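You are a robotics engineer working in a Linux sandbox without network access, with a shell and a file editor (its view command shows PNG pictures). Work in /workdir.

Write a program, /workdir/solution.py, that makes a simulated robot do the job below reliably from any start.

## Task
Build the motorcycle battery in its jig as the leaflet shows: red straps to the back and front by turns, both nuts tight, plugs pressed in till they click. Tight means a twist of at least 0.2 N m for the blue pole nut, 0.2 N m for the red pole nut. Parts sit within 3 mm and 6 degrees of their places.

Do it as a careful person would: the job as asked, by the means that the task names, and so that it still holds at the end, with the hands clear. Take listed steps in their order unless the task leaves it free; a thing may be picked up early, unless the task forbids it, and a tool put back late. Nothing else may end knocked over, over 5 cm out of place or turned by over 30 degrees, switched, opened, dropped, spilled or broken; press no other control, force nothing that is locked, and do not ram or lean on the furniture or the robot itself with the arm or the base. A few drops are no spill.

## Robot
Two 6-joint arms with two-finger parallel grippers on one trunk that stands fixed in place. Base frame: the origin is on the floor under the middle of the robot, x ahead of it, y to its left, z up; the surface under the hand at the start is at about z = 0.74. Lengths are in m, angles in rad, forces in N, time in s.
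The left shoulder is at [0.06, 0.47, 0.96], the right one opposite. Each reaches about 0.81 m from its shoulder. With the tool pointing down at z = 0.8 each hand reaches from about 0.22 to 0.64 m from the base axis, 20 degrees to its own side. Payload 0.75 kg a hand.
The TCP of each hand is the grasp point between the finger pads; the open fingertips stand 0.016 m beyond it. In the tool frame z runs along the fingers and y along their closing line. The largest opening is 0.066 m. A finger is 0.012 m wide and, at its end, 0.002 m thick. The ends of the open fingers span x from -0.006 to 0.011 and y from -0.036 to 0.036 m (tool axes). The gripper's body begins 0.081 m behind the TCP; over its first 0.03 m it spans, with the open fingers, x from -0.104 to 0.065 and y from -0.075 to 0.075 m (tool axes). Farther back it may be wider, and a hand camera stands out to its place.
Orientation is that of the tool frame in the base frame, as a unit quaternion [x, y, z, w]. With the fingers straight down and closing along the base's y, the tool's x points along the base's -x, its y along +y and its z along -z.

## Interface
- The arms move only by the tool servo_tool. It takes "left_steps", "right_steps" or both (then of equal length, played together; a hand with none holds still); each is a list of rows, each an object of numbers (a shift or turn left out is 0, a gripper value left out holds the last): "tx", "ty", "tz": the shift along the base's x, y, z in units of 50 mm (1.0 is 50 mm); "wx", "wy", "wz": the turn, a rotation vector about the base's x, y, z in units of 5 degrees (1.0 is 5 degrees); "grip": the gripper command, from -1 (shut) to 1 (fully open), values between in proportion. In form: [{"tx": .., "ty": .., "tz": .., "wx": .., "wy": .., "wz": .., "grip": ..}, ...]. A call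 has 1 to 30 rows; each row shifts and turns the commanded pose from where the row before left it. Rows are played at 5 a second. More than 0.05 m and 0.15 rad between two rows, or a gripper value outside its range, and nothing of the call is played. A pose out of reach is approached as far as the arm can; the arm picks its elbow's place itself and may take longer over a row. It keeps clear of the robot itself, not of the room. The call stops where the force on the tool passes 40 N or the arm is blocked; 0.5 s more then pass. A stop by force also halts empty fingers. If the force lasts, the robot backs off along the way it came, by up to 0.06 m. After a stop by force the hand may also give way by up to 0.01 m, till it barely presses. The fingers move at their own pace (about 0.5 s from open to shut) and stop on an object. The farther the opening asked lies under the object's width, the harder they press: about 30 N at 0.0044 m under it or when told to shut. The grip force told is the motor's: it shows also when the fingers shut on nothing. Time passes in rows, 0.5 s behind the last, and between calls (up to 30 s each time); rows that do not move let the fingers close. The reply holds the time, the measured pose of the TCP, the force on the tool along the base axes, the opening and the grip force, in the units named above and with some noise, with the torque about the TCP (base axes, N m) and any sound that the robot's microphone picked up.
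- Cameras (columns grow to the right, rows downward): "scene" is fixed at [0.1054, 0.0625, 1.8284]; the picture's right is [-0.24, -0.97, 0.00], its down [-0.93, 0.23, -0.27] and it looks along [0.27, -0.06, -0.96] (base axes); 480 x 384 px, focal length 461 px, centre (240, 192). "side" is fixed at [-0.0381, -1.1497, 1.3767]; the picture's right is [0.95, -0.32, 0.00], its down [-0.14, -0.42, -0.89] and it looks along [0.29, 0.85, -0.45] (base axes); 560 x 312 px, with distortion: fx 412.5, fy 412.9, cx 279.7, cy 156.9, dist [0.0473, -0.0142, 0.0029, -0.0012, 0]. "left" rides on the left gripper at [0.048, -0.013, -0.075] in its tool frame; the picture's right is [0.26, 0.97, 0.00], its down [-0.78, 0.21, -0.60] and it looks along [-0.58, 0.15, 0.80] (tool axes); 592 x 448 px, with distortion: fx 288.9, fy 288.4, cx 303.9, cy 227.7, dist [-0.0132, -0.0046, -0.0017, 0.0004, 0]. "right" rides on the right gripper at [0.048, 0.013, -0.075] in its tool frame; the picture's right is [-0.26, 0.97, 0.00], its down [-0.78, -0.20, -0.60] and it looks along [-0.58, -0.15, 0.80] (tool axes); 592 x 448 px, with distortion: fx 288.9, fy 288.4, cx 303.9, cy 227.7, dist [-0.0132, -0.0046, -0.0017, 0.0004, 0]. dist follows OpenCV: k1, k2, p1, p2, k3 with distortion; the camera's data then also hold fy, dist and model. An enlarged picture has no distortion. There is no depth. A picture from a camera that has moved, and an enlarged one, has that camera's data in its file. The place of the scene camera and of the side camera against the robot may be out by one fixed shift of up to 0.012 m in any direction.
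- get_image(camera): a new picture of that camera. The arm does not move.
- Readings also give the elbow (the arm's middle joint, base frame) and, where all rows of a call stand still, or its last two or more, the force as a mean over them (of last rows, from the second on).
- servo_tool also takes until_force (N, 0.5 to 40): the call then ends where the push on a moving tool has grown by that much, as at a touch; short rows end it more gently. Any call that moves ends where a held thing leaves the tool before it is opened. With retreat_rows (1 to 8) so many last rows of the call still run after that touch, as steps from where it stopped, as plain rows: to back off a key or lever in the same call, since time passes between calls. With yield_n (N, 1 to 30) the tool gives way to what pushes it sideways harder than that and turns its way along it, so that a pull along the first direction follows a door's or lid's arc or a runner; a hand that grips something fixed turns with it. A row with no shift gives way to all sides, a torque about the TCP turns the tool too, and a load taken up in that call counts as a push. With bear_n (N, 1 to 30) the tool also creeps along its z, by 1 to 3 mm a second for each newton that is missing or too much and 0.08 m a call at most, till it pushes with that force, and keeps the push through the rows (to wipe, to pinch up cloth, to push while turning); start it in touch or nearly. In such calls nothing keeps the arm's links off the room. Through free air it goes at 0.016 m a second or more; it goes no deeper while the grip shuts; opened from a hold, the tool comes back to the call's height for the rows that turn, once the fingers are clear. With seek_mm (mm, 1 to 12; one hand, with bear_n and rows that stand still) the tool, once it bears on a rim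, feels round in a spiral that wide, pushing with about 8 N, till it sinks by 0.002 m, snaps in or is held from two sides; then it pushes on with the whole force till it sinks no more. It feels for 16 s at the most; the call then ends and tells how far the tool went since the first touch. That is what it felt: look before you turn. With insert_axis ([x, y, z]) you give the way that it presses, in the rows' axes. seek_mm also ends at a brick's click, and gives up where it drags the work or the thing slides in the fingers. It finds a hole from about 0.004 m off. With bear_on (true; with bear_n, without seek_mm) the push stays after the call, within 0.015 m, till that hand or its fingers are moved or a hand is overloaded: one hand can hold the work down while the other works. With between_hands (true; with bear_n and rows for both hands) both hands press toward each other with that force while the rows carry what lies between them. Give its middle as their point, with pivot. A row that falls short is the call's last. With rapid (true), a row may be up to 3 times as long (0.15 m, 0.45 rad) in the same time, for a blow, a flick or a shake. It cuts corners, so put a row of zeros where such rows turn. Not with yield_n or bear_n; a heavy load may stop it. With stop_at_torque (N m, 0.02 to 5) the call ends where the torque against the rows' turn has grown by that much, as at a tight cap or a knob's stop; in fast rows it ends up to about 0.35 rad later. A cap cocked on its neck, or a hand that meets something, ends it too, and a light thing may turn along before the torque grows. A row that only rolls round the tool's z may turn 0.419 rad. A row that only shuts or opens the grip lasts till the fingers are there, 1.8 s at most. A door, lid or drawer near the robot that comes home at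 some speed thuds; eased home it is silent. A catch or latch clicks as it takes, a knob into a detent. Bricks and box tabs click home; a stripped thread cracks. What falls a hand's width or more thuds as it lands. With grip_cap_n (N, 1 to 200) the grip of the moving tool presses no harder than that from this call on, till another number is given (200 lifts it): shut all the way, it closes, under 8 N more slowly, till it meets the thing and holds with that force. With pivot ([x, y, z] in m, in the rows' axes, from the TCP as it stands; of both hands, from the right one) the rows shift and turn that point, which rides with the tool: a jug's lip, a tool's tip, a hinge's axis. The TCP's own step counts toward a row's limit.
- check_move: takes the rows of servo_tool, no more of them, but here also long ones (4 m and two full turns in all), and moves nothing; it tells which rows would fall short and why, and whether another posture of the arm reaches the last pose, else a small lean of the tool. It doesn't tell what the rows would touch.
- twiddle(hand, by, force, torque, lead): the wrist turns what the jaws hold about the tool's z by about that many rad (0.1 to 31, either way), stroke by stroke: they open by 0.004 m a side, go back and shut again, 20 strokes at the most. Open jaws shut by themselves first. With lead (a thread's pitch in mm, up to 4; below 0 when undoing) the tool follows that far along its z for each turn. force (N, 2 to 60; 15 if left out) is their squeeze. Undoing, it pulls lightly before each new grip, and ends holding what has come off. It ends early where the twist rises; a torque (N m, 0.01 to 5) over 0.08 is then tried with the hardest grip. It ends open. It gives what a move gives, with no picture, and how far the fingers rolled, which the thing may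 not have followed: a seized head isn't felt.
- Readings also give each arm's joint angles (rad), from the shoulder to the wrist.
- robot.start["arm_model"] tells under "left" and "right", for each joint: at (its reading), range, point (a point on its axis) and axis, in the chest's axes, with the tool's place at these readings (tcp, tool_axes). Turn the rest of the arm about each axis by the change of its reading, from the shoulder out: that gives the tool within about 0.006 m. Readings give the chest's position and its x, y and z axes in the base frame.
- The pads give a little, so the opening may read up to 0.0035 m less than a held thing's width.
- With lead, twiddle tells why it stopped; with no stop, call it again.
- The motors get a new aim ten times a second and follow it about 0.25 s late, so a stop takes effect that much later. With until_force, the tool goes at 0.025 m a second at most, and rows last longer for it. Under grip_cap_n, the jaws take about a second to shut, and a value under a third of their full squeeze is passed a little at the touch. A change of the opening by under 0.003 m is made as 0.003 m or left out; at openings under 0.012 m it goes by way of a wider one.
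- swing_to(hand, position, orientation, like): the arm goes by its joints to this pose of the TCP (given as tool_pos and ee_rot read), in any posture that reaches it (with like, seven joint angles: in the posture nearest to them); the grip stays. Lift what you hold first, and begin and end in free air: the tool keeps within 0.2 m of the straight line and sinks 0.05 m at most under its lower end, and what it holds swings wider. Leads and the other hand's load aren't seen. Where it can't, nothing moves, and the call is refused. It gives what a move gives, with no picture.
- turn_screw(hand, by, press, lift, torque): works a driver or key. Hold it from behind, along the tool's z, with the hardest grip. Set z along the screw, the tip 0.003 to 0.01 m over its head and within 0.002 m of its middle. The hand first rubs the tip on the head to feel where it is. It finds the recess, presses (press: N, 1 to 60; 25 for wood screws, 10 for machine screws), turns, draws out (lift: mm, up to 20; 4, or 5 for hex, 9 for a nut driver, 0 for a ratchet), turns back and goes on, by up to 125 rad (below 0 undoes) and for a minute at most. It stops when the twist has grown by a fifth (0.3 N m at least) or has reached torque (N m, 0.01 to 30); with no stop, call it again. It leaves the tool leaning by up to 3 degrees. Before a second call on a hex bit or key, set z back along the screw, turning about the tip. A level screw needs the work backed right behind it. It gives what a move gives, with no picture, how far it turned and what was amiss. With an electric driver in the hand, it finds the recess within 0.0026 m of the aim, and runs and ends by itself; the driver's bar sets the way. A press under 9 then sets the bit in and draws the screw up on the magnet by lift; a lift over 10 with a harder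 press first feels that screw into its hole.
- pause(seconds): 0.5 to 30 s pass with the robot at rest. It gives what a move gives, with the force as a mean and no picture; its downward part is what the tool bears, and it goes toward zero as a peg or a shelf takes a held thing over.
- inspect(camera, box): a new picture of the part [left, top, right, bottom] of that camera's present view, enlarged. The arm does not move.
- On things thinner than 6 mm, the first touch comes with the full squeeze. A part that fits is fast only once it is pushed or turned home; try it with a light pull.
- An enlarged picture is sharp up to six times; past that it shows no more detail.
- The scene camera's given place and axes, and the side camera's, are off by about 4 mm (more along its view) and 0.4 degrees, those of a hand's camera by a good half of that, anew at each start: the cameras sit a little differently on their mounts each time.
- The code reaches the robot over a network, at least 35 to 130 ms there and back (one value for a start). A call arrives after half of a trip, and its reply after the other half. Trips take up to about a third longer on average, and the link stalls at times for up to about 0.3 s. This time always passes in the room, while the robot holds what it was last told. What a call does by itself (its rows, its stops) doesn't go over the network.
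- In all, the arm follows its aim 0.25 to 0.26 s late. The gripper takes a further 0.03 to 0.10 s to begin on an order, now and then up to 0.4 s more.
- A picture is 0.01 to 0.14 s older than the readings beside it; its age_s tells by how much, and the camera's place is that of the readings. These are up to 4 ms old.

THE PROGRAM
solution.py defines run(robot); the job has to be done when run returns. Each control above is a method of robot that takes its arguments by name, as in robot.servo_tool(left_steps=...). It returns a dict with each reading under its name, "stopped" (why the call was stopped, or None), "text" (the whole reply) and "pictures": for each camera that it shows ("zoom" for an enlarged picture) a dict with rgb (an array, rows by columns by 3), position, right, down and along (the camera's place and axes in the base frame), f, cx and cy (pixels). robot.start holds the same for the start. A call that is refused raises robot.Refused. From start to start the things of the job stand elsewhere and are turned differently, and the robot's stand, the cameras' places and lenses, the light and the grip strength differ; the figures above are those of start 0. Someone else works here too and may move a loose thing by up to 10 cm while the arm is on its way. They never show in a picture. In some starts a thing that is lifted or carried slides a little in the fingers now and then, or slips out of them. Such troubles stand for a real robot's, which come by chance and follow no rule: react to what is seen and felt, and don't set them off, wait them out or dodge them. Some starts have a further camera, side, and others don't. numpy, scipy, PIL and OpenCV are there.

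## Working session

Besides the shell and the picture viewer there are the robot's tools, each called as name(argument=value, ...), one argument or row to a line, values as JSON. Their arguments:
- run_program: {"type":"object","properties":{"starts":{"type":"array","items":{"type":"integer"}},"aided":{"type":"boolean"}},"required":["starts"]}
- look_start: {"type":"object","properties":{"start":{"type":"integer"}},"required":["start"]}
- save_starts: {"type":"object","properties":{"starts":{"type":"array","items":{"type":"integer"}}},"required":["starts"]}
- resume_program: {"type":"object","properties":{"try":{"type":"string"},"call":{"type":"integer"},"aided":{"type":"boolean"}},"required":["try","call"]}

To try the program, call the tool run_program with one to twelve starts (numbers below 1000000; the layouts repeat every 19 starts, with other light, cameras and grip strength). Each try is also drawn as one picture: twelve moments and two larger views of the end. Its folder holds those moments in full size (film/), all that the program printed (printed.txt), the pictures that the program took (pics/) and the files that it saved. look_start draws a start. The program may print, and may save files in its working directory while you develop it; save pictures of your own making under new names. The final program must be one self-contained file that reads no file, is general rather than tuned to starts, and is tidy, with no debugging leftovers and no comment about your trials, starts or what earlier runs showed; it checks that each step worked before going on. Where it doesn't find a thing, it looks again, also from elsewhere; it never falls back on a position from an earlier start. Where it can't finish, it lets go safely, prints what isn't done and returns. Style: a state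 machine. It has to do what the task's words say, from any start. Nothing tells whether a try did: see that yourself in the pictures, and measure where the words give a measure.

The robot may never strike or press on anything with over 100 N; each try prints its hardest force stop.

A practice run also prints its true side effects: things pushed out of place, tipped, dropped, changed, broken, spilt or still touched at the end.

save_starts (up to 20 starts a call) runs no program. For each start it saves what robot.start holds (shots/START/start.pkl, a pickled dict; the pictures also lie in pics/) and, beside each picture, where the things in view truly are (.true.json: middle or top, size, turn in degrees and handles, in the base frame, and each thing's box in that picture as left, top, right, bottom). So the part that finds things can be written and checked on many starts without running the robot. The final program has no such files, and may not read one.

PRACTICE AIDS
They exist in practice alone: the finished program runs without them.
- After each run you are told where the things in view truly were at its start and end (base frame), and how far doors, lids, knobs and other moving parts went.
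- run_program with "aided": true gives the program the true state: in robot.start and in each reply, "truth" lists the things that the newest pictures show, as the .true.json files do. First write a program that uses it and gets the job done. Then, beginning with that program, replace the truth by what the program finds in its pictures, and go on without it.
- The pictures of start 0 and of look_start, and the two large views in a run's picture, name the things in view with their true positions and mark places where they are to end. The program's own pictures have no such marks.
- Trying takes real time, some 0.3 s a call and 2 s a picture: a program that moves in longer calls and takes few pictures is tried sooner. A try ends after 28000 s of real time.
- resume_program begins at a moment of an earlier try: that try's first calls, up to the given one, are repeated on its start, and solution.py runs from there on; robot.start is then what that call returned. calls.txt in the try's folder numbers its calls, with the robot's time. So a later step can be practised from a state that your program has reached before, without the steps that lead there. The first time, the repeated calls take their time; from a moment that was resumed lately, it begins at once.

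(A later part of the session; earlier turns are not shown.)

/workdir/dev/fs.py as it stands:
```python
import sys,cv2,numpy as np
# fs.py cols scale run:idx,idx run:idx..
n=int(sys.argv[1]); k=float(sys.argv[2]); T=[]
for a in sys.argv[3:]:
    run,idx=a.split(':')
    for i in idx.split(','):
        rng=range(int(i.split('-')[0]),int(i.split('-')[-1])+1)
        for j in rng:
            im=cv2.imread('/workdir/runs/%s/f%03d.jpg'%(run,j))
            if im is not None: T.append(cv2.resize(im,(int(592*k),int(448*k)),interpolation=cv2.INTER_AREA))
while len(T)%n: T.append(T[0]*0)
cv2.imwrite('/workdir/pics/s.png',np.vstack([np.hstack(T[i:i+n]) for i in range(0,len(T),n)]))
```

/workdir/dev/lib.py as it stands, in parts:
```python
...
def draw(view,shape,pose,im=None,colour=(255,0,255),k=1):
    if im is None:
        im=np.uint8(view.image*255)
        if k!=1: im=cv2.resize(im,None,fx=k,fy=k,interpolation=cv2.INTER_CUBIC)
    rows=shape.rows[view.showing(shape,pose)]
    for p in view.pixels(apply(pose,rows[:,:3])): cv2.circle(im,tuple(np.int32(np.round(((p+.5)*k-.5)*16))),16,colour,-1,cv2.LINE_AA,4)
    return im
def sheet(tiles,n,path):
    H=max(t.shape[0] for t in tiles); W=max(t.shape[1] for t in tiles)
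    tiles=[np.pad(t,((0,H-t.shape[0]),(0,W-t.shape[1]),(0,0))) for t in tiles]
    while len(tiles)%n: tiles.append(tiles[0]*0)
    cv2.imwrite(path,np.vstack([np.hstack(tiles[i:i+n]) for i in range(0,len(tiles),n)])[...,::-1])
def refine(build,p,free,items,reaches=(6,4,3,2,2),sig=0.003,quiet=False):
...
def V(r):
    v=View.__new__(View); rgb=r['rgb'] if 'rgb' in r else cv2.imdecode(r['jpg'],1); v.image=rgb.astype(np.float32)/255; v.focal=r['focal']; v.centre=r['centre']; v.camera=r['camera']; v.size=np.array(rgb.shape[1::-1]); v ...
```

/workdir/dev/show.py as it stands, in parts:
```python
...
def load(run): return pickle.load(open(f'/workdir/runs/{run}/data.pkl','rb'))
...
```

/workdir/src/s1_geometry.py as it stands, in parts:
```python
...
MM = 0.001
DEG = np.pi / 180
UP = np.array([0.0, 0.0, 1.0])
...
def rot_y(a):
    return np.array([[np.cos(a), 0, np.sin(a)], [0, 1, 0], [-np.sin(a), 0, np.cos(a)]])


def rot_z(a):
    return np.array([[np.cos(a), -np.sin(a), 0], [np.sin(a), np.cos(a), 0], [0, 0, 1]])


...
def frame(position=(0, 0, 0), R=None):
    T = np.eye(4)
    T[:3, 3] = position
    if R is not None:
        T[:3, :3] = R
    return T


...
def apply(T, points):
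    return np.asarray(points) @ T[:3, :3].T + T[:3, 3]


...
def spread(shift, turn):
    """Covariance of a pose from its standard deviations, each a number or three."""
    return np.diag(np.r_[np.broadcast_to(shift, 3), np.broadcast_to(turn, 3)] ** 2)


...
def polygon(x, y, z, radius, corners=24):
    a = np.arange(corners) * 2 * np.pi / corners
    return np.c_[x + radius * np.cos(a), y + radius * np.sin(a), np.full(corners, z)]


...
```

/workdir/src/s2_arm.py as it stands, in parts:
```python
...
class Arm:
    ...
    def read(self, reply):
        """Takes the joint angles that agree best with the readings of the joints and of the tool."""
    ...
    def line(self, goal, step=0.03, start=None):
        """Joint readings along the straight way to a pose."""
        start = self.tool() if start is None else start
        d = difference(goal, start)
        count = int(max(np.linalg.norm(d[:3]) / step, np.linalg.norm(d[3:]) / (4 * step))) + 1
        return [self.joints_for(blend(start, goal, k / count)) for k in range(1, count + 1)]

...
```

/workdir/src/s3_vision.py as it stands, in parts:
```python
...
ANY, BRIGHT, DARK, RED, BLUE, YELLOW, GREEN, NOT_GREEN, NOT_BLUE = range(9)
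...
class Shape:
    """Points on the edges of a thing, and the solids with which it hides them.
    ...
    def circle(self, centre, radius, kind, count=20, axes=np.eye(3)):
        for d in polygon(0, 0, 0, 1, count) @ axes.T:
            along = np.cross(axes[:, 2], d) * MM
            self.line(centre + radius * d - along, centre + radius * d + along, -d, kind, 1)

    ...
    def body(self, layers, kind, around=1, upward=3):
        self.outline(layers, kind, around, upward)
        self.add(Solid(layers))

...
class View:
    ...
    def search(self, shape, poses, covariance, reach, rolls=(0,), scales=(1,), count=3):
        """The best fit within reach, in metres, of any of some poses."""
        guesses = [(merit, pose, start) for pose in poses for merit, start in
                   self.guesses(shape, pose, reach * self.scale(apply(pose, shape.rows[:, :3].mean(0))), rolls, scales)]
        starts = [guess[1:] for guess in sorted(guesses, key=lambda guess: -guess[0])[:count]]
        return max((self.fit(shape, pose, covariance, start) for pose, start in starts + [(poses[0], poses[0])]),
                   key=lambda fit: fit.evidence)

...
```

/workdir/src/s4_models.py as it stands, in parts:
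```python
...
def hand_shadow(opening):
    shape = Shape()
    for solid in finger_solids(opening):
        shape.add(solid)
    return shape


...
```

```bash
cd /workdir; grep '^#' runs/027_start0/log.txt | grep -v ' scan ' | grep -v 'sight_case\|find_fingers' | awk '/== 471 PICK/,/== 99999 /' | sed 's/ true \[[^]]*\]//; s/  */ /g' | cut -c1-130 | grep -v 'locate plug\|register' | head -170
```

```text
# == 471 PICK blue nut on the minus post 758s
# 171 locate blue nut 0.79 43 [ 2.9 2.9 2.2 -0. -0. -0. ] tilt 0 off [-0. 12. 3.]
# 172 locate blue nut 0.74 38 [ 2.8 2.4 1.6 -0.1 -0. -0. ] tilt 0 off [-0. 11. 2.]
# reach_down True [ 0.3 0.6 -2.2]
# == 482 FIT blue nut on the minus post 767s
# 173 inspect_hold blue nut 0.82 33 [-0. 0.6 -0.5 0. -0.3 -0. ] tilt 1 off [-4. 8. 0.]
# 175 post_shift 0.63 17 [-0.4 -0.1 -0. -0. 0. 0. ] 
# tap [ 0.6 -0.8 11.1] aim [-3.5 2. ] entry 9.5
# 176 inspect_hold blue nut 0.82 32 [-0.1 -0. 0. 0. -0. 0. ] tilt 1 off [-4. 8. 0.]
# tap [-0. -0.1 12.9] aim [0. 0.] entry 9.5
# 177 inspect_hold blue nut 0.82 33 [ 0. 0. -0. -0. 0. 0.] tilt 1 off [-4. 8. 0.]
# tap [ 0. 1.3 11.1] aim [1. 1.5] entry 9.5
# == 504 CHECK blue nut on the minus post 793s
# 178 check blue nut 0.06 -21 [-0.3 -0.1 2.6 0.1 -0.2 0. ] tilt 90 off [-122. -74. 140.]
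# SETBACK the part is not at its seat
# == 505 SURVEY blue nut on the minus post 794s
# missing {}
# == 510 CHOOSE blue nut on the minus post 803s
# move left lean -70 cost 13.7 False [0.5132 0.1813 0.752 ] [ 0.3238 -0.1265 0.7519]
# == 510 PICK blue nut on the minus post 815s
# 181 locate blue nut 0.51 18 [-0.8 0.7 1.8 -0. -0. -2.2] tilt 90 off [-1. 7. 2.]
# 182 locate blue nut 0.47 14 [-0.5 0.3 1. 0.1 0.1 -2.2] tilt 90 off [-1. 7. 1.]
# reach_down True [-0.6 0.6 -1.4]
# == 521 SET_DOWN blue nut on the minus post 829s
# 183 inspect_hold blue nut 0.56 16 [-0.5 0.5 -0.2 0.1 0. -0.1] tilt 90 off [-2. 8. 2.]
# == 532 CHOOSE blue nut on the minus post 845s
# move right lean 50 cost 3.4 True [ 0.3239 -0.1264 0.7519] [0.389 0.1065 0.882 ]
# == 532 PICK blue nut on the minus post 845s
# 184 locate blue nut 0.35 4 [ 4.5 -4.4 -7.7 -0.1 -0.1 -0. ] tilt 90 off [ 3. 4. -8.]
# 185 locate blue nut 0.30 0 [ 1.2 1.1 0. -0. -0. 0.6] tilt 90 off [-1. 9. -0.]
# SETBACK the part is not where it was
# == 538 SURVEY blue nut on the minus post 854s
# missing {}
# == 543 CHOOSE blue nut on the minus post 861s
# move right lean 50 cost 3.3 True [ 0.3188 -0.1126 0.7519] [0.389 0.1065 0.882 ]
# == 543 PICK blue nut on the minus post 861s
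# 188 locate blue nut 0.89 52 [-0.3 0.6 3.3 0.1 0. 0.1] tilt 90 off [ 0. 10. 3.]
# 189 locate blue nut 0.76 40 [-0.8 0.7 0.5 -0.1 -0. 0.2] tilt 90 off [-0. 10. 0.]
# reach_down True [ 0. 0.4 -3.2]
# == 555 FIT blue nut on the minus post 873s
# 190 inspect_hold blue nut 0.64 22 [-0.7 -0.3 0.3 0.3 -0.6 0. ] tilt 1 off [-3. 9. -1.]
# 192 post_shift 0.48 9 [ 0.3 -0.4 0. -0. -0. 0. ] 
# tap [ 0.2 2.5 10.2] aim [-2. 3.5] entry 9.5
# 193 inspect_hold blue nut 0.69 25 [-0.2 -0.1 0.1 -0. -0. 0. ] tilt 1 off [-4. 9. -0.]
# tap [ 0.4 2.2 10.2] aim [0. 0.] entry 9.5
# 194 inspect_hold blue nut 0.70 26 [-0.1 -0. 0. -0. 0. 0. ] tilt 1 off [-4. 9. -1.]
# tap [-0.2 2.4 10.1] aim [0. 0.] entry 9.5
# 195 inspect_hold blue nut 0.72 27 [-0. 0. 0. 0. 0. 0.] tilt 0 off [-4. 9. -1.]
# tap [ 1.1 0.2 10.2] aim [ 0. -0.5] entry 9.5
# 196 inspect_hold blue nut 0.74 28 [-0. 0. -0. 0. 0. 0.] tilt 0 off [-4. 9. -1.]
# tap [-1.2 1. 7.6] aim [-1. -0.5] entry 9.5
# == 591 CHECK blue nut on the minus post 931s
# 197 check blue nut 0.63 29 [-1.3 -0.3 7.8 0.5 -0.8 0. ] tilt 0 off [-3. 10. -1.]
# == 592 TIGHTEN blue nut on the minus post 932s
# 199 find_nut blue nut 0.83 46 [ 0. -2.1 2. 0.2 0.1 0. ] tilt 0 off [-1. 8. 2.]
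# reach_down True [ 0.4 0.9 -1.9]
# screw_on True lean 0 7.9..2.6 h 10.0
# 201 find_nut blue nut 0.72 36 [-0.6 1. -4.8 0.1 -0.3 -0. ] tilt 0 off [-3. 10. 4.]
# == 677 CHOOSE red nut on the plus post 1159s
# move right lean 10 cost 0.2 True [ 0.3025 -0.2243 0.74 ] [ 0.3887 -0.0085 0.8819]
# == 677 PICK red nut on the plus post 1160s
# 202 locate red nut 0.77 41 [ 3.9 -0.8 2.5 0. 0. 0. ] tilt 0 off [0. 9. 3.]
# 203 locate red nut 0.70 35 [ 3.5 -0.7 1.7 0. 0. 0. ] tilt 0 off [-0. 9. 2.]
# reach_down True [ 0.1 -0.1 -1.2]
# == 687 FIT red nut on the plus post 1174s
# 204 inspect_hold red nut 0.83 33 [-0.2 -0.4 0.1 0.6 -0.3 0. ] tilt 0 off [-3. 8. 2.]
# 206 post_shift 0.60 15 [ 1.2 0.9 0. -0. -0. 0. ] 
# tap [ 0.2 1. 12.4] aim [-3.9 1. ] entry 9.5
# 207 inspect_hold red nut 0.84 34 [-0. -0. -0. -0.1 0.1 -0. ] tilt 0 off [-3. 8. 1.]
# tap [-0.1 0. 12.3] aim [0. 0.] entry 9.5
# 208 inspect_hold red nut 0.82 33 [ 0. 0. -0. -0. 0. 0.] tilt 1 off [-3. 8. 2.]
# tap [-0.1 -1.1 12.4] aim [1. 1.5] entry 9.5
# 209 inspect_hold red nut 0.86 35 [ 0. 0. 0. 0.2 -0. -0. ] tilt 1 off [-3. 8. 2.]
# tap [-0.9 -0.7 9.7] aim [-1. -1.5] entry 9.5
# == 717 CHECK red nut on the plus post 1216s
# 210 check red nut 0.52 19 [-2. -1.9 9.4 0.7 -0.9 0. ] tilt 0 off [-3. 9. 1.]
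# == 718 TIGHTEN red nut on the plus post 1217s
# 212 find_nut red nut 0.75 39 [ 1. -0.7 2.4 0.2 0. 0. ] tilt 0 off [-0. 9. 3.]
# reach_down True [-0.8 -1. -3.5]
# screw_on True lean 0 9.7..4.5 h 10.4
# 214 find_nut red nut 0.76 40 [-0.9 -0.7 -4.3 -0.1 -0.4 0. ] tilt 0 off [-2. 8. 4.]
# SETBACK the nut is not tight
# == 802 TIGHTEN red nut on the plus post 1461s
# 216 find_nut red nut 0.74 39 [ 1.2 0.6 -5. -0.1 -0.1 -0. ] tilt 0 off [1. 9. 4.]
# reach_down True [-0.6 -1.9 -7.5]
# screw_on True lean 0 9.7..4.5 h 3.0
# 218 find_nut red nut 0.77 40 [ 0.9 -0.3 -4.7 0.1 -0. 0. ] tilt 0 off [-0. 8. 4.]
# == 824 CHOOSE plug in cell 6 1494s
# move right lean 14 cost 0.5 True [ 0.3629 -0.3048 0.7469] [ 0.4287 -0.0085 0.866 ]
# == 824 PICK plug in cell 6 1496s
# reach_down True [-0.8 -1.1 -1.2]
# == 833 FIT plug in cell 6 1507s
# 221 inspect_hold plug 0.76 20 [-0.1 -0.1 0.3 -0.5 0.7 -0. ] tilt 1 off [-2. 10. -0.]
# tap [-0.1 -0.3 1.6] aim [0. 0.] entry 11.0
# push_home 0.2 False
# == 854 CHECK plug in cell 6 1542s
# 223 check plug 0.79 29 [ 0.3 0.2 1.3 -0.9 0.6 -0. ] tilt 0 off [-2. 10. 0.]
# SETBACK the part is not home
# == 855 CHOOSE plug in cell 6 1544s
# move right lean 14 cost 0.7 True [ 0.4287 -0.0085 0.8672] [ 0.4287 -0.0085 0.866 ]
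# == 855 PICK plug in cell 6 1546s
# reach_down True [ 0.1 -0.3 -1.2]
# == 863 FIT plug in cell 6 1556s
# 226 inspect_hold plug 0.75 19 [-0.3 -0.3 -0.4 -0.7 1.3 -0. ] tilt 0 off [-2. 10. -0.]
# tap [ 3.1 0.4 10.3] aim [0. 0.] entry 11.0
# 228 inspect_hold plug 0.70 16 [-0.4 -0.1 0.2 -0.1 0.4 -0. ] tilt 1 off [-3. 10. -1.]
# tap [-0.3 -0.8 1.2] aim [0. 0.] entry 11.0
# push_home -0.1 True
# == 879 CHECK plug in cell 6 1583s
# 229 check plug 0.86 33 [-0.1 -0.4 0.3 -0.6 0.5 -0. ] tilt 0 off [-2. 10. -0.]
# == 880 CHOOSE plug in cell 5 1584s
# move right lean 20 cost 0.8 True [ 0.3265 -0.3051 0.7469] [0.4288 0.0145 0.866 ]
# == 880 PICK plug in cell 5 1586s
# reach_down True [-0.3 -0.3 -0.4]
# == 891 FIT plug in cell 5 1598s
# 232 inspect_hold plug 0.79 21 [ 0. -0.5 0.3 -1. 0.3 0. ] tilt 1 off [-2. 10. -1.]
# tap [-0.6 -0.9 7.8] aim [0. 0.] entry 11.0
# 234 inspect_hold plug 0.75 19 [-0.1 -0.1 0.1 0. 0.1 -0. ] tilt 1 off [-3. 10. -1.]
# tap [-0.3 -0.6 4.2] aim [0.5 1. ] entry 11.0
# push_home -0.7 True
# == 911 CHECK plug in cell 5 1634s
# 235 check plug 0.76 26 [ 0.4 0.5 -0.1 -0.7 0.4 -0. ] tilt 0 off [-3. 9. -0.]
# == 912 CHOOSE plug in cell 4 1635s
# move right lean 20 cost 1.3 True [ 0.2908 -0.3047 0.7469] [0.4289 0.0375 0.866 ]
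# == 912 PICK plug in cell 4 1637s
# reach_down True [ 0.9 -1.7 0.3]
# == 923 FIT plug in cell 4 1648s
# 238 inspect_hold plug 0.79 21 [-0.2 -0.9 0.1 -0.9 0.4 -0. ] tilt 1 off [-2. 10. -0.]
# tap [0.6 0.8 4.8] aim [0. 0.] entry 11.0
# push_home 0.5 False
# == 942 CHECK plug in cell 4 1685s
# 240 check plug 0.72 25 [ 0.2 0.4 0.9 -0.5 0.3 -0. ] tilt 0 off [-2. 9. -0.]
# SETBACK the part is not home
# == 943 CHOOSE plug in cell 4 1685s
# move left lean 14 cost 0.7 True [0.4289 0.0375 0.8669] [0.4289 0.0375 0.866 ]
# == 943 PICK plug in cell 4 1687s
# reach_down True [ 1.3 -0.8 1.1]
# == 957 FIT plug in cell 4 1706s
# 243 inspect_hold plug 0.77 21 [ 0.2 -0.3 -0.4 0. -0. 0. ] tilt 3 off [-2. 9. -1.]
# tap [ 0.4 -0.3 0.6] aim [0. 0.] entry 11.0
# push_home -0.7 True
# == 967 CHECK plug in cell 4 1726s
# 245 check plug 0.74 26 [ 0.1 0.2 0.9 0.4 1. -0. ] tilt 0 off [-3. 10. 1.]
# == 968 CHOOSE plug in cell 3 1727s
# move right lean 25 cost 1.7 True [ 0.3625 -0.3391 0.7469] [0.4289 0.0605 0.866 ]
# == 968 PICK plug in cell 3 1728s
# reach_down True [0.8 1.3 0.4]
# == 979 FIT plug in cell 3 1746s
# 248 inspect_hold plug 0.70 19 [-0.2 -0.3 0.7 -0.6 0.4 -0. ] tilt 0 off [ 0. 33. 37.]
# tap [ 0.1 0.1 18.1] aim [0. 0.] entry 11.0
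# 250 inspect_hold plug 0.68 18 [-0.3 -0.3 0.3 0.2 0.2 0. ] tilt 0 off [-4. 31. 22.]
# tap [-0.3 0.4 1.2] aim [-0.5 -1.5] entry 11.0
# push_home -0.6 True
# == 999 CHECK plug in cell 3 1782s
# 251 check plug 0.74 24 [-0. -0.1 -0.5 -0.6 0.2 -0. ] tilt 0 off [-3. 32. -1.]
# == 1000 CHOOSE plug in cell 2 1784s
# move right lean 29 cost 2.4 True [ 0.3263 -0.3393 0.7469] [0.429 0.0835 0.8661]
# == 1000 PICK plug in cell 2 1785s
# reach_down True [-0.1 0.9 -0.7]
# == 1011 FIT plug in cell 2 1797s
# 254 inspect_hold plug 0.80 24 [ 0. -0.6 0.5 -0.8 0. 0. ] tilt 0 off [-3. 56. 38.]
# tap [-1. -1.2 5.7] aim [0. 0.] entry 11.0
# push_home -0.1 True
# == 1024 CHECK plug in cell 2 1825s
# 256 check plug 0.73 24 [-0.4 0.2 -0.2 -0.6 0.1 -0. ] tilt 0 off [-3. 55. -1.]
# == 1025 CHOOSE plug in cell 1 1826s
# move right lean 35 cost 3.2 True [ 0.291 -0.3385 0.7469] [0.429 0.1065 0.8661]
# == 1025 PICK plug in cell 1 1827s
# reach_down True [-0.5 0.5 -2.5]
# == 1036 FIT plug in cell 1 1838s
```

```bash
cd /workdir; python3 dev/fs.py 4 0.75 027_start0:171,173,181,183,184,188,197,199,201,204,212,214; cat dev/lib.py
```

```text
"""dev: loads the sources into this namespace"""
import glob,pickle,json,sys,time,os
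for _f in sorted(glob.glob('/workdir/src/s[0-9]*.py')): exec(compile(open(_f).read(),_f,'exec'))
np.set_printoptions(precision=4,suppress=True,linewidth=200)
class Fake:
    def __init__(s,start): s.start=start
def start_of(n): return pickle.load(open(f'/workdir/shots/{n}/start.pkl','rb'))
def draw(view,shape,pose,im=None,colour=(255,0,255),k=1):
    if im is None:
        im=np.uint8(view.image*255)
        if k!=1: im=cv2.resize(im,None,fx=k,fy=k,interpolation=cv2.INTER_CUBIC)
    rows=shape.rows[view.showing(shape,pose)]
    for p in view.pixels(apply(pose,rows[:,:3])): cv2.circle(im,tuple(np.int32(np.round(((p+.5)*k-.5)*16))),16,colour,-1,cv2.LINE_AA,4)
    return im
def sheet(tiles,n,path):
    H=max(t.shape[0] for t in tiles); W=max(t.shape[1] for t in tiles)
    tiles=[np.pad(t,((0,H-t.shape[0]),(0,W-t.shape[1]),(0,0))) for t in tiles]
    while len(tiles)%n: tiles.append(tiles[0]*0)
    cv2.imwrite(path,np.vstack([np.hstack(tiles[i:i+n]) for i in range(0,len(tiles),n)])[...,::-1])
def refine(build,p,free,items,reaches=(6,4,3,2,2),sig=0.003,quiet=False):
    "items: [view,pose,expected,covariance]; poses are updated in place"
    p=dict(p); p0=dict(p)
    for reach in reaches:
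        sh=build(p); Hs=np.eye(len(free))/sig**2; gs=Hs@np.array([p0[k]-p[k] for k in free]); keep=[]; tot=[]
        alts=[build({**p,k:p[k]+1e-5}) for k in free]
        for it in items:
            v,T,T0,C=it[:4]; ok=v.showing(sh,T); E=sh.rows[ok]
            if len(E)<10: keep.append(None); continue
            u,n=v.normals(E,T); d,w=v.match(u,n,E[:,9].astype(int),reach); J=v.jacobian(E,T,n)
            Jp=np.array([((a.rows[ok,:3]-E[:,:3])*J[:,:3]).sum(1)/1e-5 for a in alts]).T
            ww=0.3*w/(1+(d/(reach*0.6))**2)**2; P=np.linalg.inv(C)
            A=np.linalg.inv(J.T@(J*ww[:,None])+P); B=J.T@(Jp*ww[:,None]); a=J.T@(ww*d)-P@untwist(inverse(T0)@T)
            Hs+=Jp.T@(Jp*ww[:,None])-B.T@A@B; gs+=Jp.T@(ww*d)-B.T@A@a; keep.append((A,B,a)); tot.append(np.mean(w*np.exp(-d**2)))
        x=np.linalg.solve(Hs,gs)
        for k,dx in zip(free,x): p[k]+=dx
        for it,kk in zip(items,keep):
            if kk: it[1]=it[1]@twist(kk[0]@(kk[2]-kk[1]@x))
    if not quiet: print('score %.2f'%np.mean(tot),' '.join('%s=%.2f(%.2f)'%(k,p[k]*1000,s*1000) for k,s in zip(free,np.sqrt(np.diag(np.linalg.inv(Hs))))))
    return p
LAY={0:(.39,0),1:(.39,.1),2:(.39,.05),3:(.44,0),4:(.44,.15),5:(.39,0),6:(.39,.05),7:(.39,.1),8:(.54,.1),9:(.44,.05),10:(.39,.1),11:(.44,0),12:(.44,0),13:(.44,0),14:(.49,.1),15:(.39,-.1),16:(.49,0),17:(.44,.1),18:(.44,.05)}
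def true_case(n): X,Y=LAY[n%19]; return frame((X+.02,.04+Y,TABLE))
def V(r):
    v=View.__new__(View); rgb=r['rgb'] if 'rgb' in r else cv2.imdecode(r['jpg'],1); v.image=rgb.astype(np.float32)/255; v.focal=r['focal']; v.centre=r['centre']; v.camera=r['camera']; v.size=np.array(rgb.shape[1::-1]); v.blockers=[]; return v
```

View /workdir/pics/s.png

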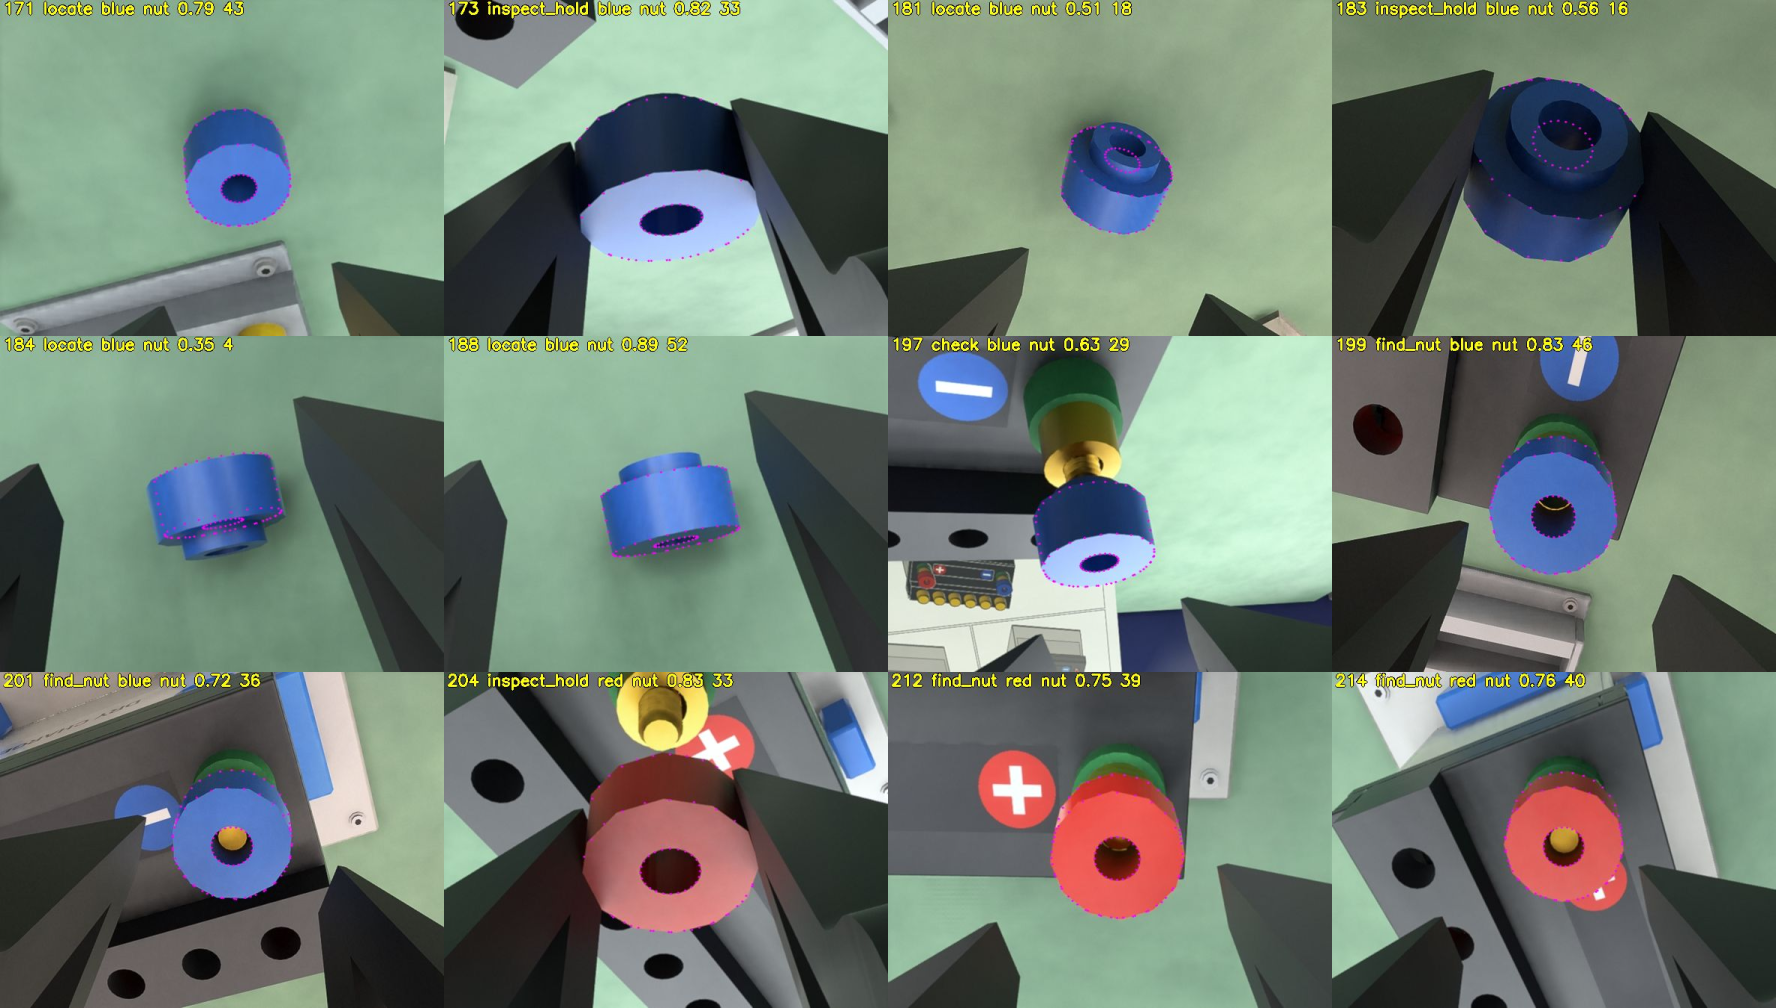

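```bash
cd /workdir; cat > /tmp/nut.py <<'EOF'
exec(open('/workdir/dev/lib.py').read())
t=json.load(open(glob.glob('/workdir/shots/0/pics/*scene.true.json')[0]))
for x in (t if isinstance(t,list) else t['things']):
    if 'nut' in x['name'] or 'bush' in x['name'] or 'seal' in x['name'] or 'plug' in x['name']: print(x)
R=pickle.load(open('/workdir/runs/027_start0/data.pkl','rb'))['rec']
def build(p):
    s=Shape()
    s.body([polygon(0,0,z,p['R'],12) for z in (p['z0'],15*MM)],BLUE if build.blue else RED,3,4)
    s.body([polygon(0,0,z,p['rc'],24) for z in (0,p['z0'])],ANY,1,2)
    P=polygon(0,0,15*MM,p['R'],12)
    for a,b in zip(P,np.roll(P,-1,0)): s.line(a,b,-(a+b)*(1,1,0),ANY,3)
    s.circle(15*MM*UP,p['b'],DARK,24)
    s.circle(0*UP,p['b2'],DARK,24)
    s.circle(0*UP,p['rc'],ANY,24)
    return s
build.blue=True
p=dict(R=12.2*MM,z0=4.2*MM,rc=7.3*MM,b=4.1*MM,b2=4.4*MM)
items=[];tiles=[]
for i in (171,173,176,181,183,184,188,190,197,199,201):
    r=R[i-1]; v=V(r); v.slopes=functools.cache(v.slopes); T=r['pose']
    if 'hold' in r['tag']: v.blockers=[(hand_shadow(r['opening']),r['tool'],1.2*MM)]
    flips=[T, T@frame((0,0,19.2*MM),rot_y(np.pi))] if i in (181,183,184,188) else [T]
    sh=build(p); C=spread(2*MM,np.array([2,2,10])*DEG)
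    f=max((v.search(sh,[F@frame(R=rot_z(a*DEG))],C,3*MM) for F in flips for a in (0,7.5,15,22.5)),key=lambda f:f.evidence)
    items.append([v,f.pose,f.pose,C]); print(r['tag'],'%.2f %d'%(f.score,f.evidence))
p=refine(build,p,list(p),items); p=refine(build,p,list(p),items)
for i,it in zip((171,173,176,181,183,184,188,190,197,199,201),items): print(i,np.round(apply(it[1],(0,0,7.5*MM))*1000,1),np.round((apply(it[1],(0,0,7.5*MM))-apply(R[i-1]['pose'],(0,0,7.5*MM)))*1000,1))
sheet([draw(it[0],build(p),it[1]) for it in items[:1]+items[3:]][:9],3,'/workdir/pics/s.png')
EOF
python3 /tmp/nut.py
```

```text
{'name': 'post seal', 'centre': [0.257, 0.112, 0.744], 'size': [0.021, 0.021, 0.008], 'yaw': -129.0, 'tilt': 0, 'foot_top_z': [0.74, 0.748], 'box': [196, 260, 205, 269]}
{'name': 'terminal bush', 'centre': [0.246, -0.205, 0.744], 'size': [0.017, 0.017, 0.009], 'yaw': 84.0, 'tilt': 0, 'foot_top_z': [0.74, 0.749], 'box': [328, 234, 336, 242]}
{'name': 'post seal', 'centre': [0.337, -0.44, 0.744], 'size': [0.021, 0.021, 0.008], 'yaw': 69.0, 'tilt': 0, 'foot_top_z': [0.74, 0.748], 'box': [408, 177, 417, 185]}
{'name': 'terminal bush', 'centre': [0.519, 0.029, 0.744], 'size': [0.017, 0.017, 0.009], 'yaw': -179.0, 'tilt': 0, 'foot_top_z': [0.74, 0.749]}
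{'name': 'blue pole nut', 'centre': [0.377, -0.248, 0.747], 'size': [0.025, 0.025, 0.015], 'yaw': 30.0, 'tilt': 0, 'foot_top_z': [0.74, 0.755], 'box': [328, 177, 339, 185]}
{'name': 'red pole nut', 'centre': [0.306, -0.234, 0.747], 'size': [0.025, 0.025, 0.015], 'yaw': -73.0, 'tilt': 0, 'foot_top_z': [0.74, 0.755], 'box': [331, 206, 342, 217]}
{'name': 'filler plug', 'centre': [0.294, -0.313, 0.759], 'size': [0.018, 0.018, 0.024], 'yaw': -90.0, 'tilt': 0, 'foot_top_z': [0.747, 0.771], 'box': [367, 203, 376, 211]}
{'name': 'filler plug', 'centre': [0.33, -0.313, 0.759], 'size': [0.018, 0.018, 0.024], 'yaw': -90.0, 'tilt': 0, 'foot_top_z': [0.747, 0.771], 'box': [362, 188, 371, 197]}
{'name': 'filler plug', 'centre': [0.366, -0.313, 0.759], 'size': [0.018, 0.018, 0.024], 'yaw': -90.0, 'tilt': 0, 'foot_top_z': [0.747, 0.771], 'box': [358, 174, 366, 183]}
171 locate blue nut 0.79 43 0.96 68
173 inspect_hold blue nut 0.82 33 0.89 49
176 inspect_hold blue nut 0.82 32 0.88 49
181 locate blue nut 0.51 18 0.63 43
183 inspect_hold blue nut 0.56 16 0.55 29
184 locate blue nut 0.35 4 0.60 39
188 locate blue nut 0.89 52 0.88 76
190 inspect_hold blue nut 0.64 22 0.68 39
197 check blue nut 0.63 29 0.80 60
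199 find_nut blue nut 0.83 46 0.95 67
201 find_nut blue nut 0.72 36 0.83 54
score 0.80 R=12.35(0.05) z0=4.02(0.04) rc=7.89(0.04) b=4.14(0.03) b2=4.23(0.04)
score 0.80 R=12.36(0.05) z0=4.02(0.04) rc=7.92(0.04) b=4.14(0.03) b2=4.24(0.04)
171 [ 376.7 -237.8  748.5] [-0.2 -1.4 -1.4]
173 [392.5 110.6 928.3] [ 1.   1.2 -0.8]
176 [385.3 110.1 905.4] [ 1.   1.2 -0.9]
181 [506.4 190.5 751.9] [-1.5  2.4 -1.8]
183 [ 322.3 -116.3  793.5] [-1.4  2.7 -0.8]
184 [ 321.2 -119.   751.8] [-3.4  5.4  7.6]
188 [ 321.8 -118.3  752.4] [-0.4  0.1 -2.8]
190 [390.9 107.  929.6] [ 1.3  0.5 -0.2]
197 [387.2 106.5 897.2] [-0.1 -0.1  0. ]
199 [388.8 105.7 899.2] [-0.1  0.4 -1.1]
201 [389.8 107.4 892.1] [ 0.6 -0.3 -1.6]
```

View /workdir/pics/s.png

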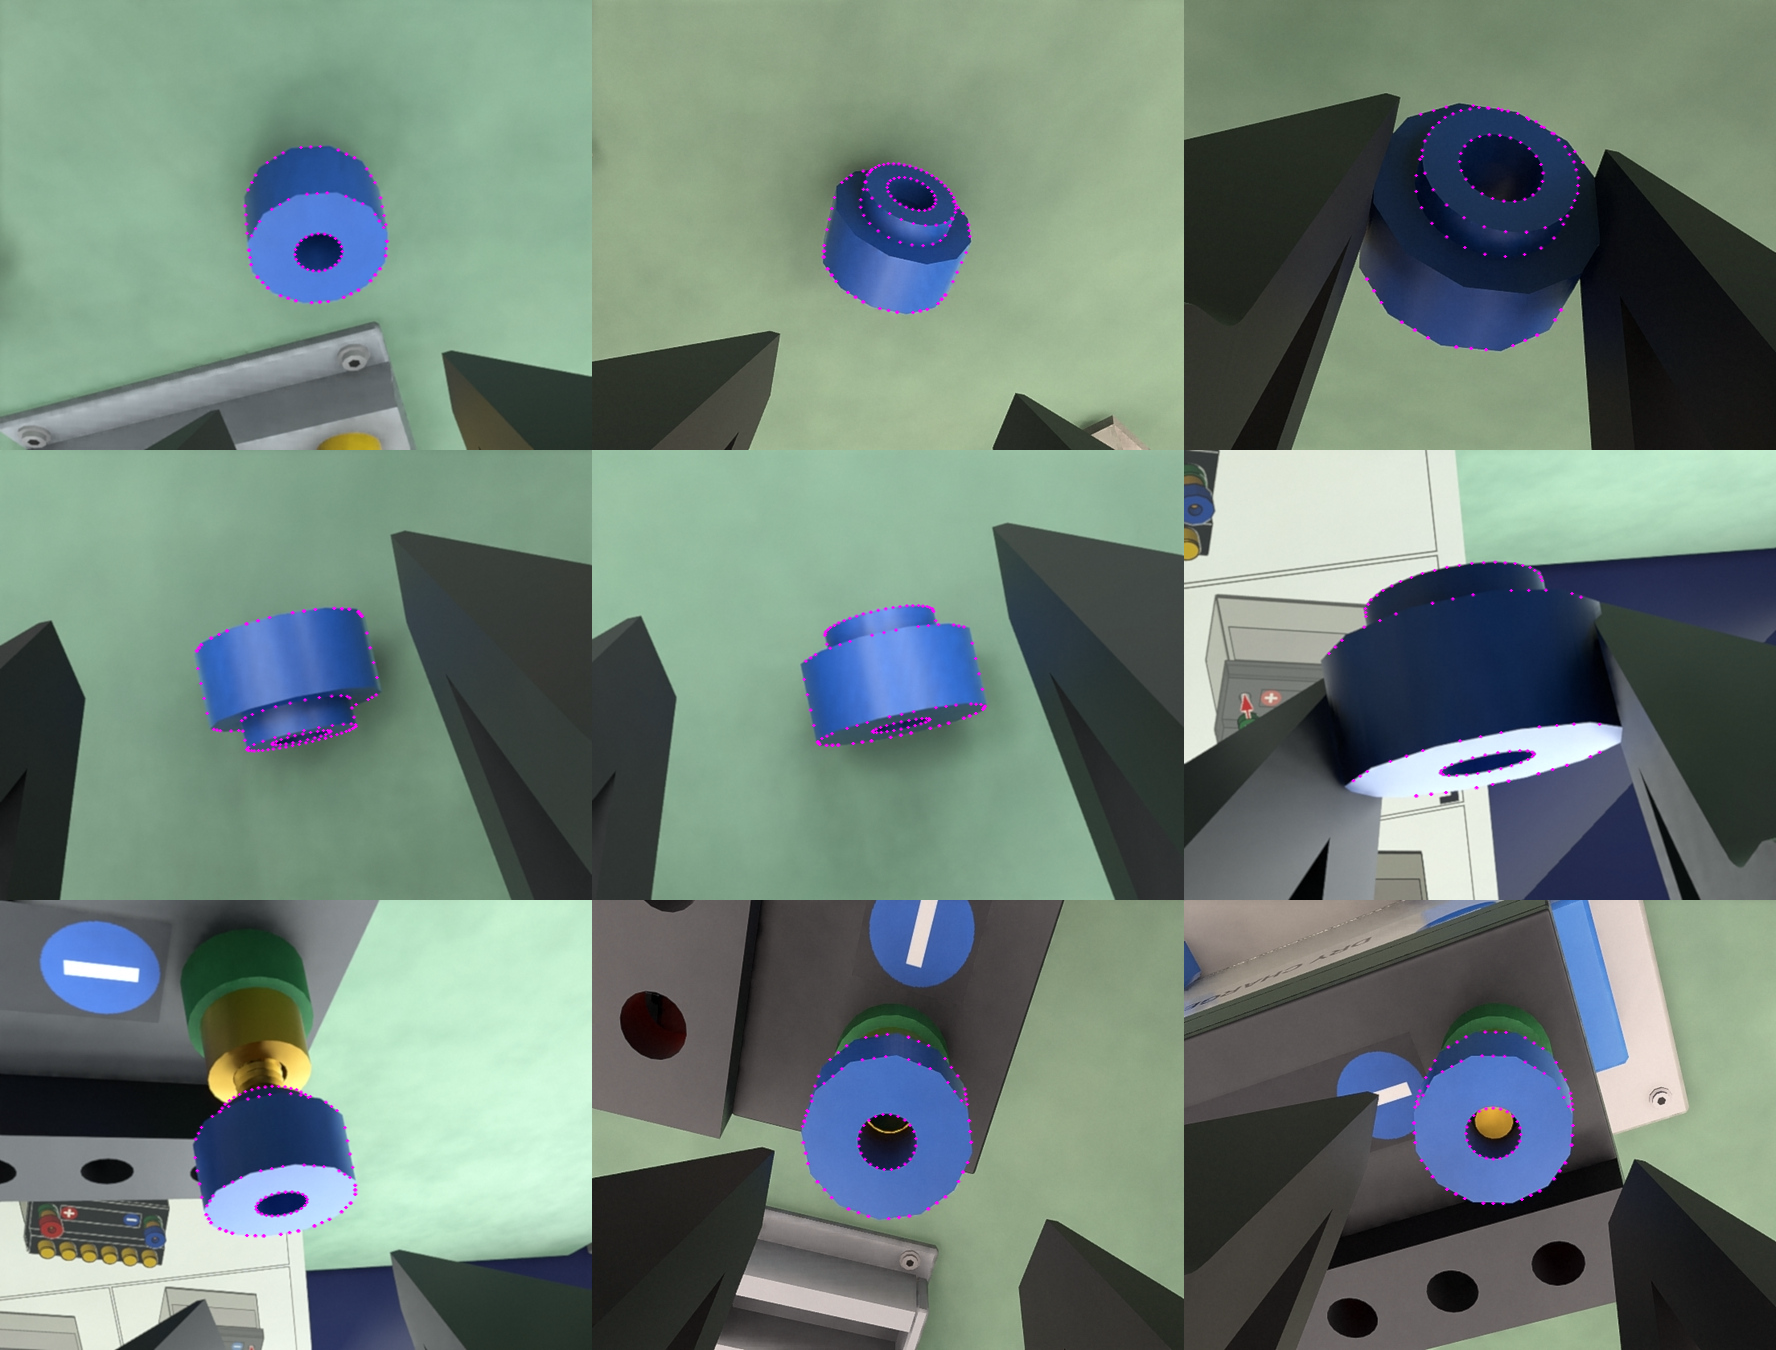

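```bash
cd /workdir; show(){ awk -v a=$2 -v b=$3 '$1+0>=a && $1+0<=b && $1!="#"' runs/$1/log.txt | sed 's/| q\[.*//; s/, /,/g' | cut -c1-200; }; declare -f show > dev/show.sh; show 027_start0 488 503; echo; show 027_start0 838 853;echo; show 027_start0 873 878; echo; show 027_start0 928 941
```

```text
489 924 r  7x[-9.5,1.2,-41.0,-1.8,1.4,0.2] | [385.2,95.2,913.3] F[0.1,0.7,5.4] T0.02 o22.2 |  
490 924 r  2x[3.5,-0.4,18.8,1.3,-0.6,-0.3] | [385.5,93.5,913.6] F[-0.3,-0.4,0.0] T0.01 o22.2 |  
491 926 r  2x[-2.0,1.3,2.8,-0.0,-0.3,0.6] | [385.6,93.5,914.4] F[-0.6,0.1,-1.6] T-0.02 o22.2 |  
492 926 r  2x[0.0,0.0,2.2,0.1,-0.1,0.0] | [385.7,94.0,918.0] F[-1.1,-1.6,-1.2] T-0.04 o22.2 |  
493 928 r until_f=5 11x[-1.3,-1.3,-33.1,-1.2,0.8,-0.5] | [385.7,93.1,913.6] F[-0.8,-1.9,-0.3] T-0.01 o22.2 | stopped in row 2: force 
494 929 r  2x[0.4,0.7,15.1,0.8,-0.4,0.0] | [385.1,94.1,919.4] F[-0.4,-1.4,-1.1] T0.03 o22.2 |  
496 930 r  2x[3.0,-3.0,-4.5,0.1,0.1,0.1] | [386.4,93.2,915.9] F[2.3,4.4,0.5] T0.01 o22.2 |  
497 931 r  2x[2.7,0.1,5.5,0.5,-0.0,-0.5] | [387.8,92.2,916.6] F[-0.3,0.1,-1.6] T0.01 o22.2 |  
498 932 r until_f=5 10x[-0.4,-2.3,-34.3,-1.6,0.7,0.2] | [388.6,91.8,915.4] F[-2.2,-2.1,-0.4] T0.01 o22.2 | stopped in row 2: force 
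499 933 r  2x[0.4,0.7,15.1,0.8,-0.5,0.0] | [388.3,92.5,921.5] F[0.0,-1.1,-1.5] T0.01 o22.2 |  
501 934 r  2x[0.8,-0.2,-21.4,-1.3,0.5,0.0] | [389.7,93.7,915.5] F[-1.1,-2.8,0.6] T0.0 o22.2 |  
502 936 r until_f=5 9x[-0.6,0.3,-14.6,0.1,0.3,-0.1] | [389.5,94.6,913.6] F[0.5,0.0,3.6] T-0.02 o22.2 | stopped in row 6: force 
503 937 r  g-0.09 | [389.4,94.2,913.7] F[-1.1,-0.8,-0.7] T0.01 o30.2 | heard: thud 

839 1605 r  6x[-3.4,2.5,-22.5,0.4,-0.6,-0.3] | [430.8,-19.7,913.5] F[1.0,0.1,0.5] T-0.01 o16.1 |  
840 1606 r  2x[0.5,3.5,4.2,0.8,-0.3,0.0] | [430.0,-18.2,914.4] F[-2.1,-3.0,-0.3] T0.02 o16.1 |  
841 1609 r until_f=5 11x[1.8,-4.9,-20.4,-0.7,0.3,-0.4] | [430.4,-19.0,899.6] F[-0.4,1.0,1.6] T-0.06 o16.1 |  
842 1610 r until_f=12 5x[-0.1,-0.1,-5.0,-0.1,-0.1,0.3] | [431.4,-18.4,898.2] F[-1.2,0.0,7.8] T0.02 o16.1 |  
843 1612 r until_f=20 4x[-0.3,1.0,0.0,0.2,0.2,-0.0] | [431.4,-18.1,898.3] F[-0.3,-0.4,7.5] T-0.03 o16.1 |  
844 1614 r  g-0.28 | [431.0,-17.9,898.3] F[1.3,0.7,0.6] T-0.04 o23.2 |  
845 1615 r  5x[0.8,2.1,58.5,1.9,-1.2,-0.1] | [431.4,-17.8,929.1] F[-0.1,0.9,-1.9] T0.0 o23.2 |  
846 1617 r grip_ca=15 g-1.00 | [430.9,-18.1,931.5] F[-0.5,0.3,-1.5] T0.01 o0.0 |  
847 1618 r  3x[1.8,0.8,-30.3,-1.5,0.9,-0.2] | [434.4,-15.6,922.2] F[0.1,0.1,1.0] T-0.01 o0.0 |  
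848 1619 r  2x[-0.5,-0.6,-5.7,-0.2,0.2,0.0] | [433.0,-17.5,911.6] F[-1.1,-1.0,0.2] T0.02 o0.0 |  
849 1620 r  2x[2.8,3.5,16.5,1.6,-1.3,0.0] | [434.4,-15.5,913.3] F[-0.5,-1.5,-0.7] T0.0 o0.0 |  
850 1621 r  2x[-0.2,-0.3,2.6,-0.0,-0.0,0.1] | [435.0,-14.9,915.7] F[0.7,0.1,-0.7] T-0.02 o0.0 |  
851 1624 r until_f=16 10x[-2.3,-1.3,-32.0,-1.3,1.4,-0.0] | [435.4,-14.1,909.6] F[0.4,-0.3,7.6] T0.01 o0.0 |  
852 1626 r until_f=28 6x[0.8,-0.6,0.0,-0.2,-0.2,0.0] | [435.8,-13.9,909.3] F[-0.7,0.3,8.3] T-0.02 o0.0 |  
853 1628 r  4x[1.7,3.3,56.9,2.3,-1.6,0.2] | [435.5,-13.3,936.5] F[1.0,0.8,-1.8] T0.01 o0.0 |  

874 1653 r  2x[-2.4,2.8,-0.5,0.2,-0.8,0.2] | [432.5,-17.0,915.4] F[1.8,3.4,-0.1] T-0.02 o16.0 |  
875 1654 r  2x[-2.1,-1.8,-1.8,-0.6,0.5,-0.0] | [431.0,-18.3,912.0] F[3.4,3.5,0.1] T0.01 o16.0 |  
876 1657 r until_f=5 10x[2.2,-3.1,-30.4,-0.9,0.7,-0.2] | [430.5,-18.9,898.7] F[0.6,1.7,1.9] T-0.02 o16.0 |  
877 1658 r until_f=12 5x[-3.0,2.0,-5.0,-0.0,-0.0,0.3] | [430.8,-18.6,897.4] F[-2.1,-2.0,8.4] T0.04 o16.0 | heard: snap 
878 1660 r  g-0.28 | [430.5,-18.4,897.5] F[0.5,-0.6,0.5] T0.01 o23.9 |  

929 1733 r  4x[-2.8,4.8,-10.8,1.9,-0.8,0.2] | [431.8,25.3,914.7] F[4.3,4.4,-0.2] T-0.01 o16.0 |  
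930 1736 r until_f=5 10x[-1.4,1.0,-29.5,-0.9,0.6,0.1] | [431.9,26.7,904.8] F[0.2,-0.3,1.7] T0.02 o16.0 |  
931 1738 r until_f=12 7x[0.4,0.4,-4.9,-0.0,-0.0,0.0] | [432.0,26.5,901.4] F[-0.2,-1.3,2.1] T0.05 o16.0 |  
932 1740 r until_f=20 5x[3.4,-2.3,0.0,-0.0,-0.0,-0.4] | [432.2,26.5,900.4] F[-2.1,-2.7,4.7] T0.0 o16.0 |  
933 1742 r  g-0.28 | [432.0,26.6,900.5] F[0.8,0.0,-0.1] T0.03 o23.9 |  
934 1743 r  5x[0.8,0.7,59.7,1.7,-1.5,-0.0] | [433.9,27.8,935.9] F[0.2,0.8,-1.3] T0.03 o23.9 |  
935 1745 r grip_ca=15 g-1.00 | [434.2,27.5,937.6] F[3.0,2.5,-0.4] T0.02 o0.0 |  
936 1746 r  4x[-2.8,5.8,-32.5,-0.8,0.9,0.4] | [433.8,31.4,929.3] F[0.6,0.3,1.8] T0.01 o0.0 |  
937 1747 r  2x[-0.5,-0.9,-8.8,-0.8,0.0,-0.2] | [431.4,31.1,916.6] F[-1.5,-2.7,-0.8] T0.02 o0.0 |  
938 1748 r  2x[3.8,-0.5,1.3,0.6,-0.1,-0.5] | [432.3,31.5,915.3] F[0.7,-0.1,0.0] T0.03 o0.0 |  
939 1751 r until_f=16 9x[-0.3,-2.5,-20.2,-0.9,1.0,0.4] | [434.8,31.7,910.2] F[-2.0,-0.8,9.0] T0.0 o0.0 |  
940 1753 r until_f=28 6x[-3.2,2.4,0.0,0.0,0.0,0.3] | [434.3,31.5,910.1] F[-0.7,-1.4,8.2] T0.04 o0.0 |  
941 1754 r  4x[1.8,0.9,57.4,1.6,-1.4,0.1] | [434.6,31.7,937.4] F[0.4,1.0,-1.4] T-0.01 o0.0 |  
```

```bash
cd /workdir; notes(){ grep '^#' runs/$1/log.txt | grep -v ' scan \|sight_case\|find_fingers' | awk -v a=$2 -v b=$3 '$2=="=="{on=($3>=a && $3<=b)} on' | sed 's/  */ /g; s/^# //' | cut -c1-150; }; declare -f notes >> dev/show.sh; notes 027_start1 0 9999 | grep -n 'SETBACK\|tap\|push_home\|move\|missing\|rms' | head -70; grep -n 'CHOOSE cover' runs/027_start1/log.txt | head -3
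```

```text
8:left 9 rms [1.25 0.97 0.55 3.33 4.81 0.46] [ 49.2 -12.5 -76.8]
9:right 9 rms [0.67 0.89 0.82 2.66 3.3 1.44] [ 46. 12. -76.2]
11:missing {}
13:move left lean 0 cost 0.5 True [0.3935 0.4067 0.7457] [0.4157 0.2008 0.7503]
21:tap [-1.1 -0.3 77.8] aim [0. 0.] entry 97.0
22:push_home -0.1 False
26:move left lean 0 cost 0.5 True [0.3943 0.3348 0.7458] [0.4159 0.1548 0.7503]
34:tap [-0.3 0.5 78. ] aim [0. 0.] entry 97.0
35:push_home -1.5 False
39:move left lean 0 cost 0.5 True [0.3933 0.37 0.7455] [0.4162 0.1088 0.7503]
47:tap [-0.3 0.4 81.4] aim [0. 0.] entry 97.0
48:push_home 0.7 False
52:move left lean 0 cost 0.5 True [0.3942 0.4401 0.746 ] [0.4158 0.1778 0.7503]
60:tap [ 0.1 -0.7 82.9] aim [0. 0.] entry 97.0
61:push_home 0.5 False
65:move left lean 0 cost 0.5 True [0.3956 0.5125 0.7457] [0.4161 0.1318 0.7503]
73:tap [-0.2 -0.1 82.9] aim [0. 0.] entry 97.0
74:push_home 0.1 False
78:move left lean 5 cost 0.6 True [0.3949 0.4761 0.7458] [0.4163 0.0858 0.7503]
86:tap [-0.6 -0.6 83.4] aim [0. 0.] entry 97.0
87:push_home 2.0 False
91:move left lean 25 cost 2.9 True [ 0.4465 -0.0903 0.7406] [0.4159 0.1433 0.8408]
95:SETBACK the part is not where it was
97:missing {}
99:move right lean 0 cost 4.0 False [ 0.5095 -0.1011 0.7398] [0.332 0.012 0.74 ]
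107:move left lean 0 cost 0.0 True [0.3326 0.0148 0.74 ] [0.4159 0.1433 0.8408]
111:SETBACK the part is not where it was
113:missing {}
115:move left lean 0 cost 0.0 True [0.3282 0.0092 0.7407] [0.4159 0.1433 0.8408]
119:SETBACK the part is not where it was
121:missing {'cover': 1}
123:SETBACK no such part is in sight
125:missing {'cover': 1}
127:SETBACK no such part is in sight
129:missing {}
361:# == 249 CHOOSE cover 473s
378:# == 259 CHOOSE cover 514s
402:# == 277 CHOOSE cover 580s
```

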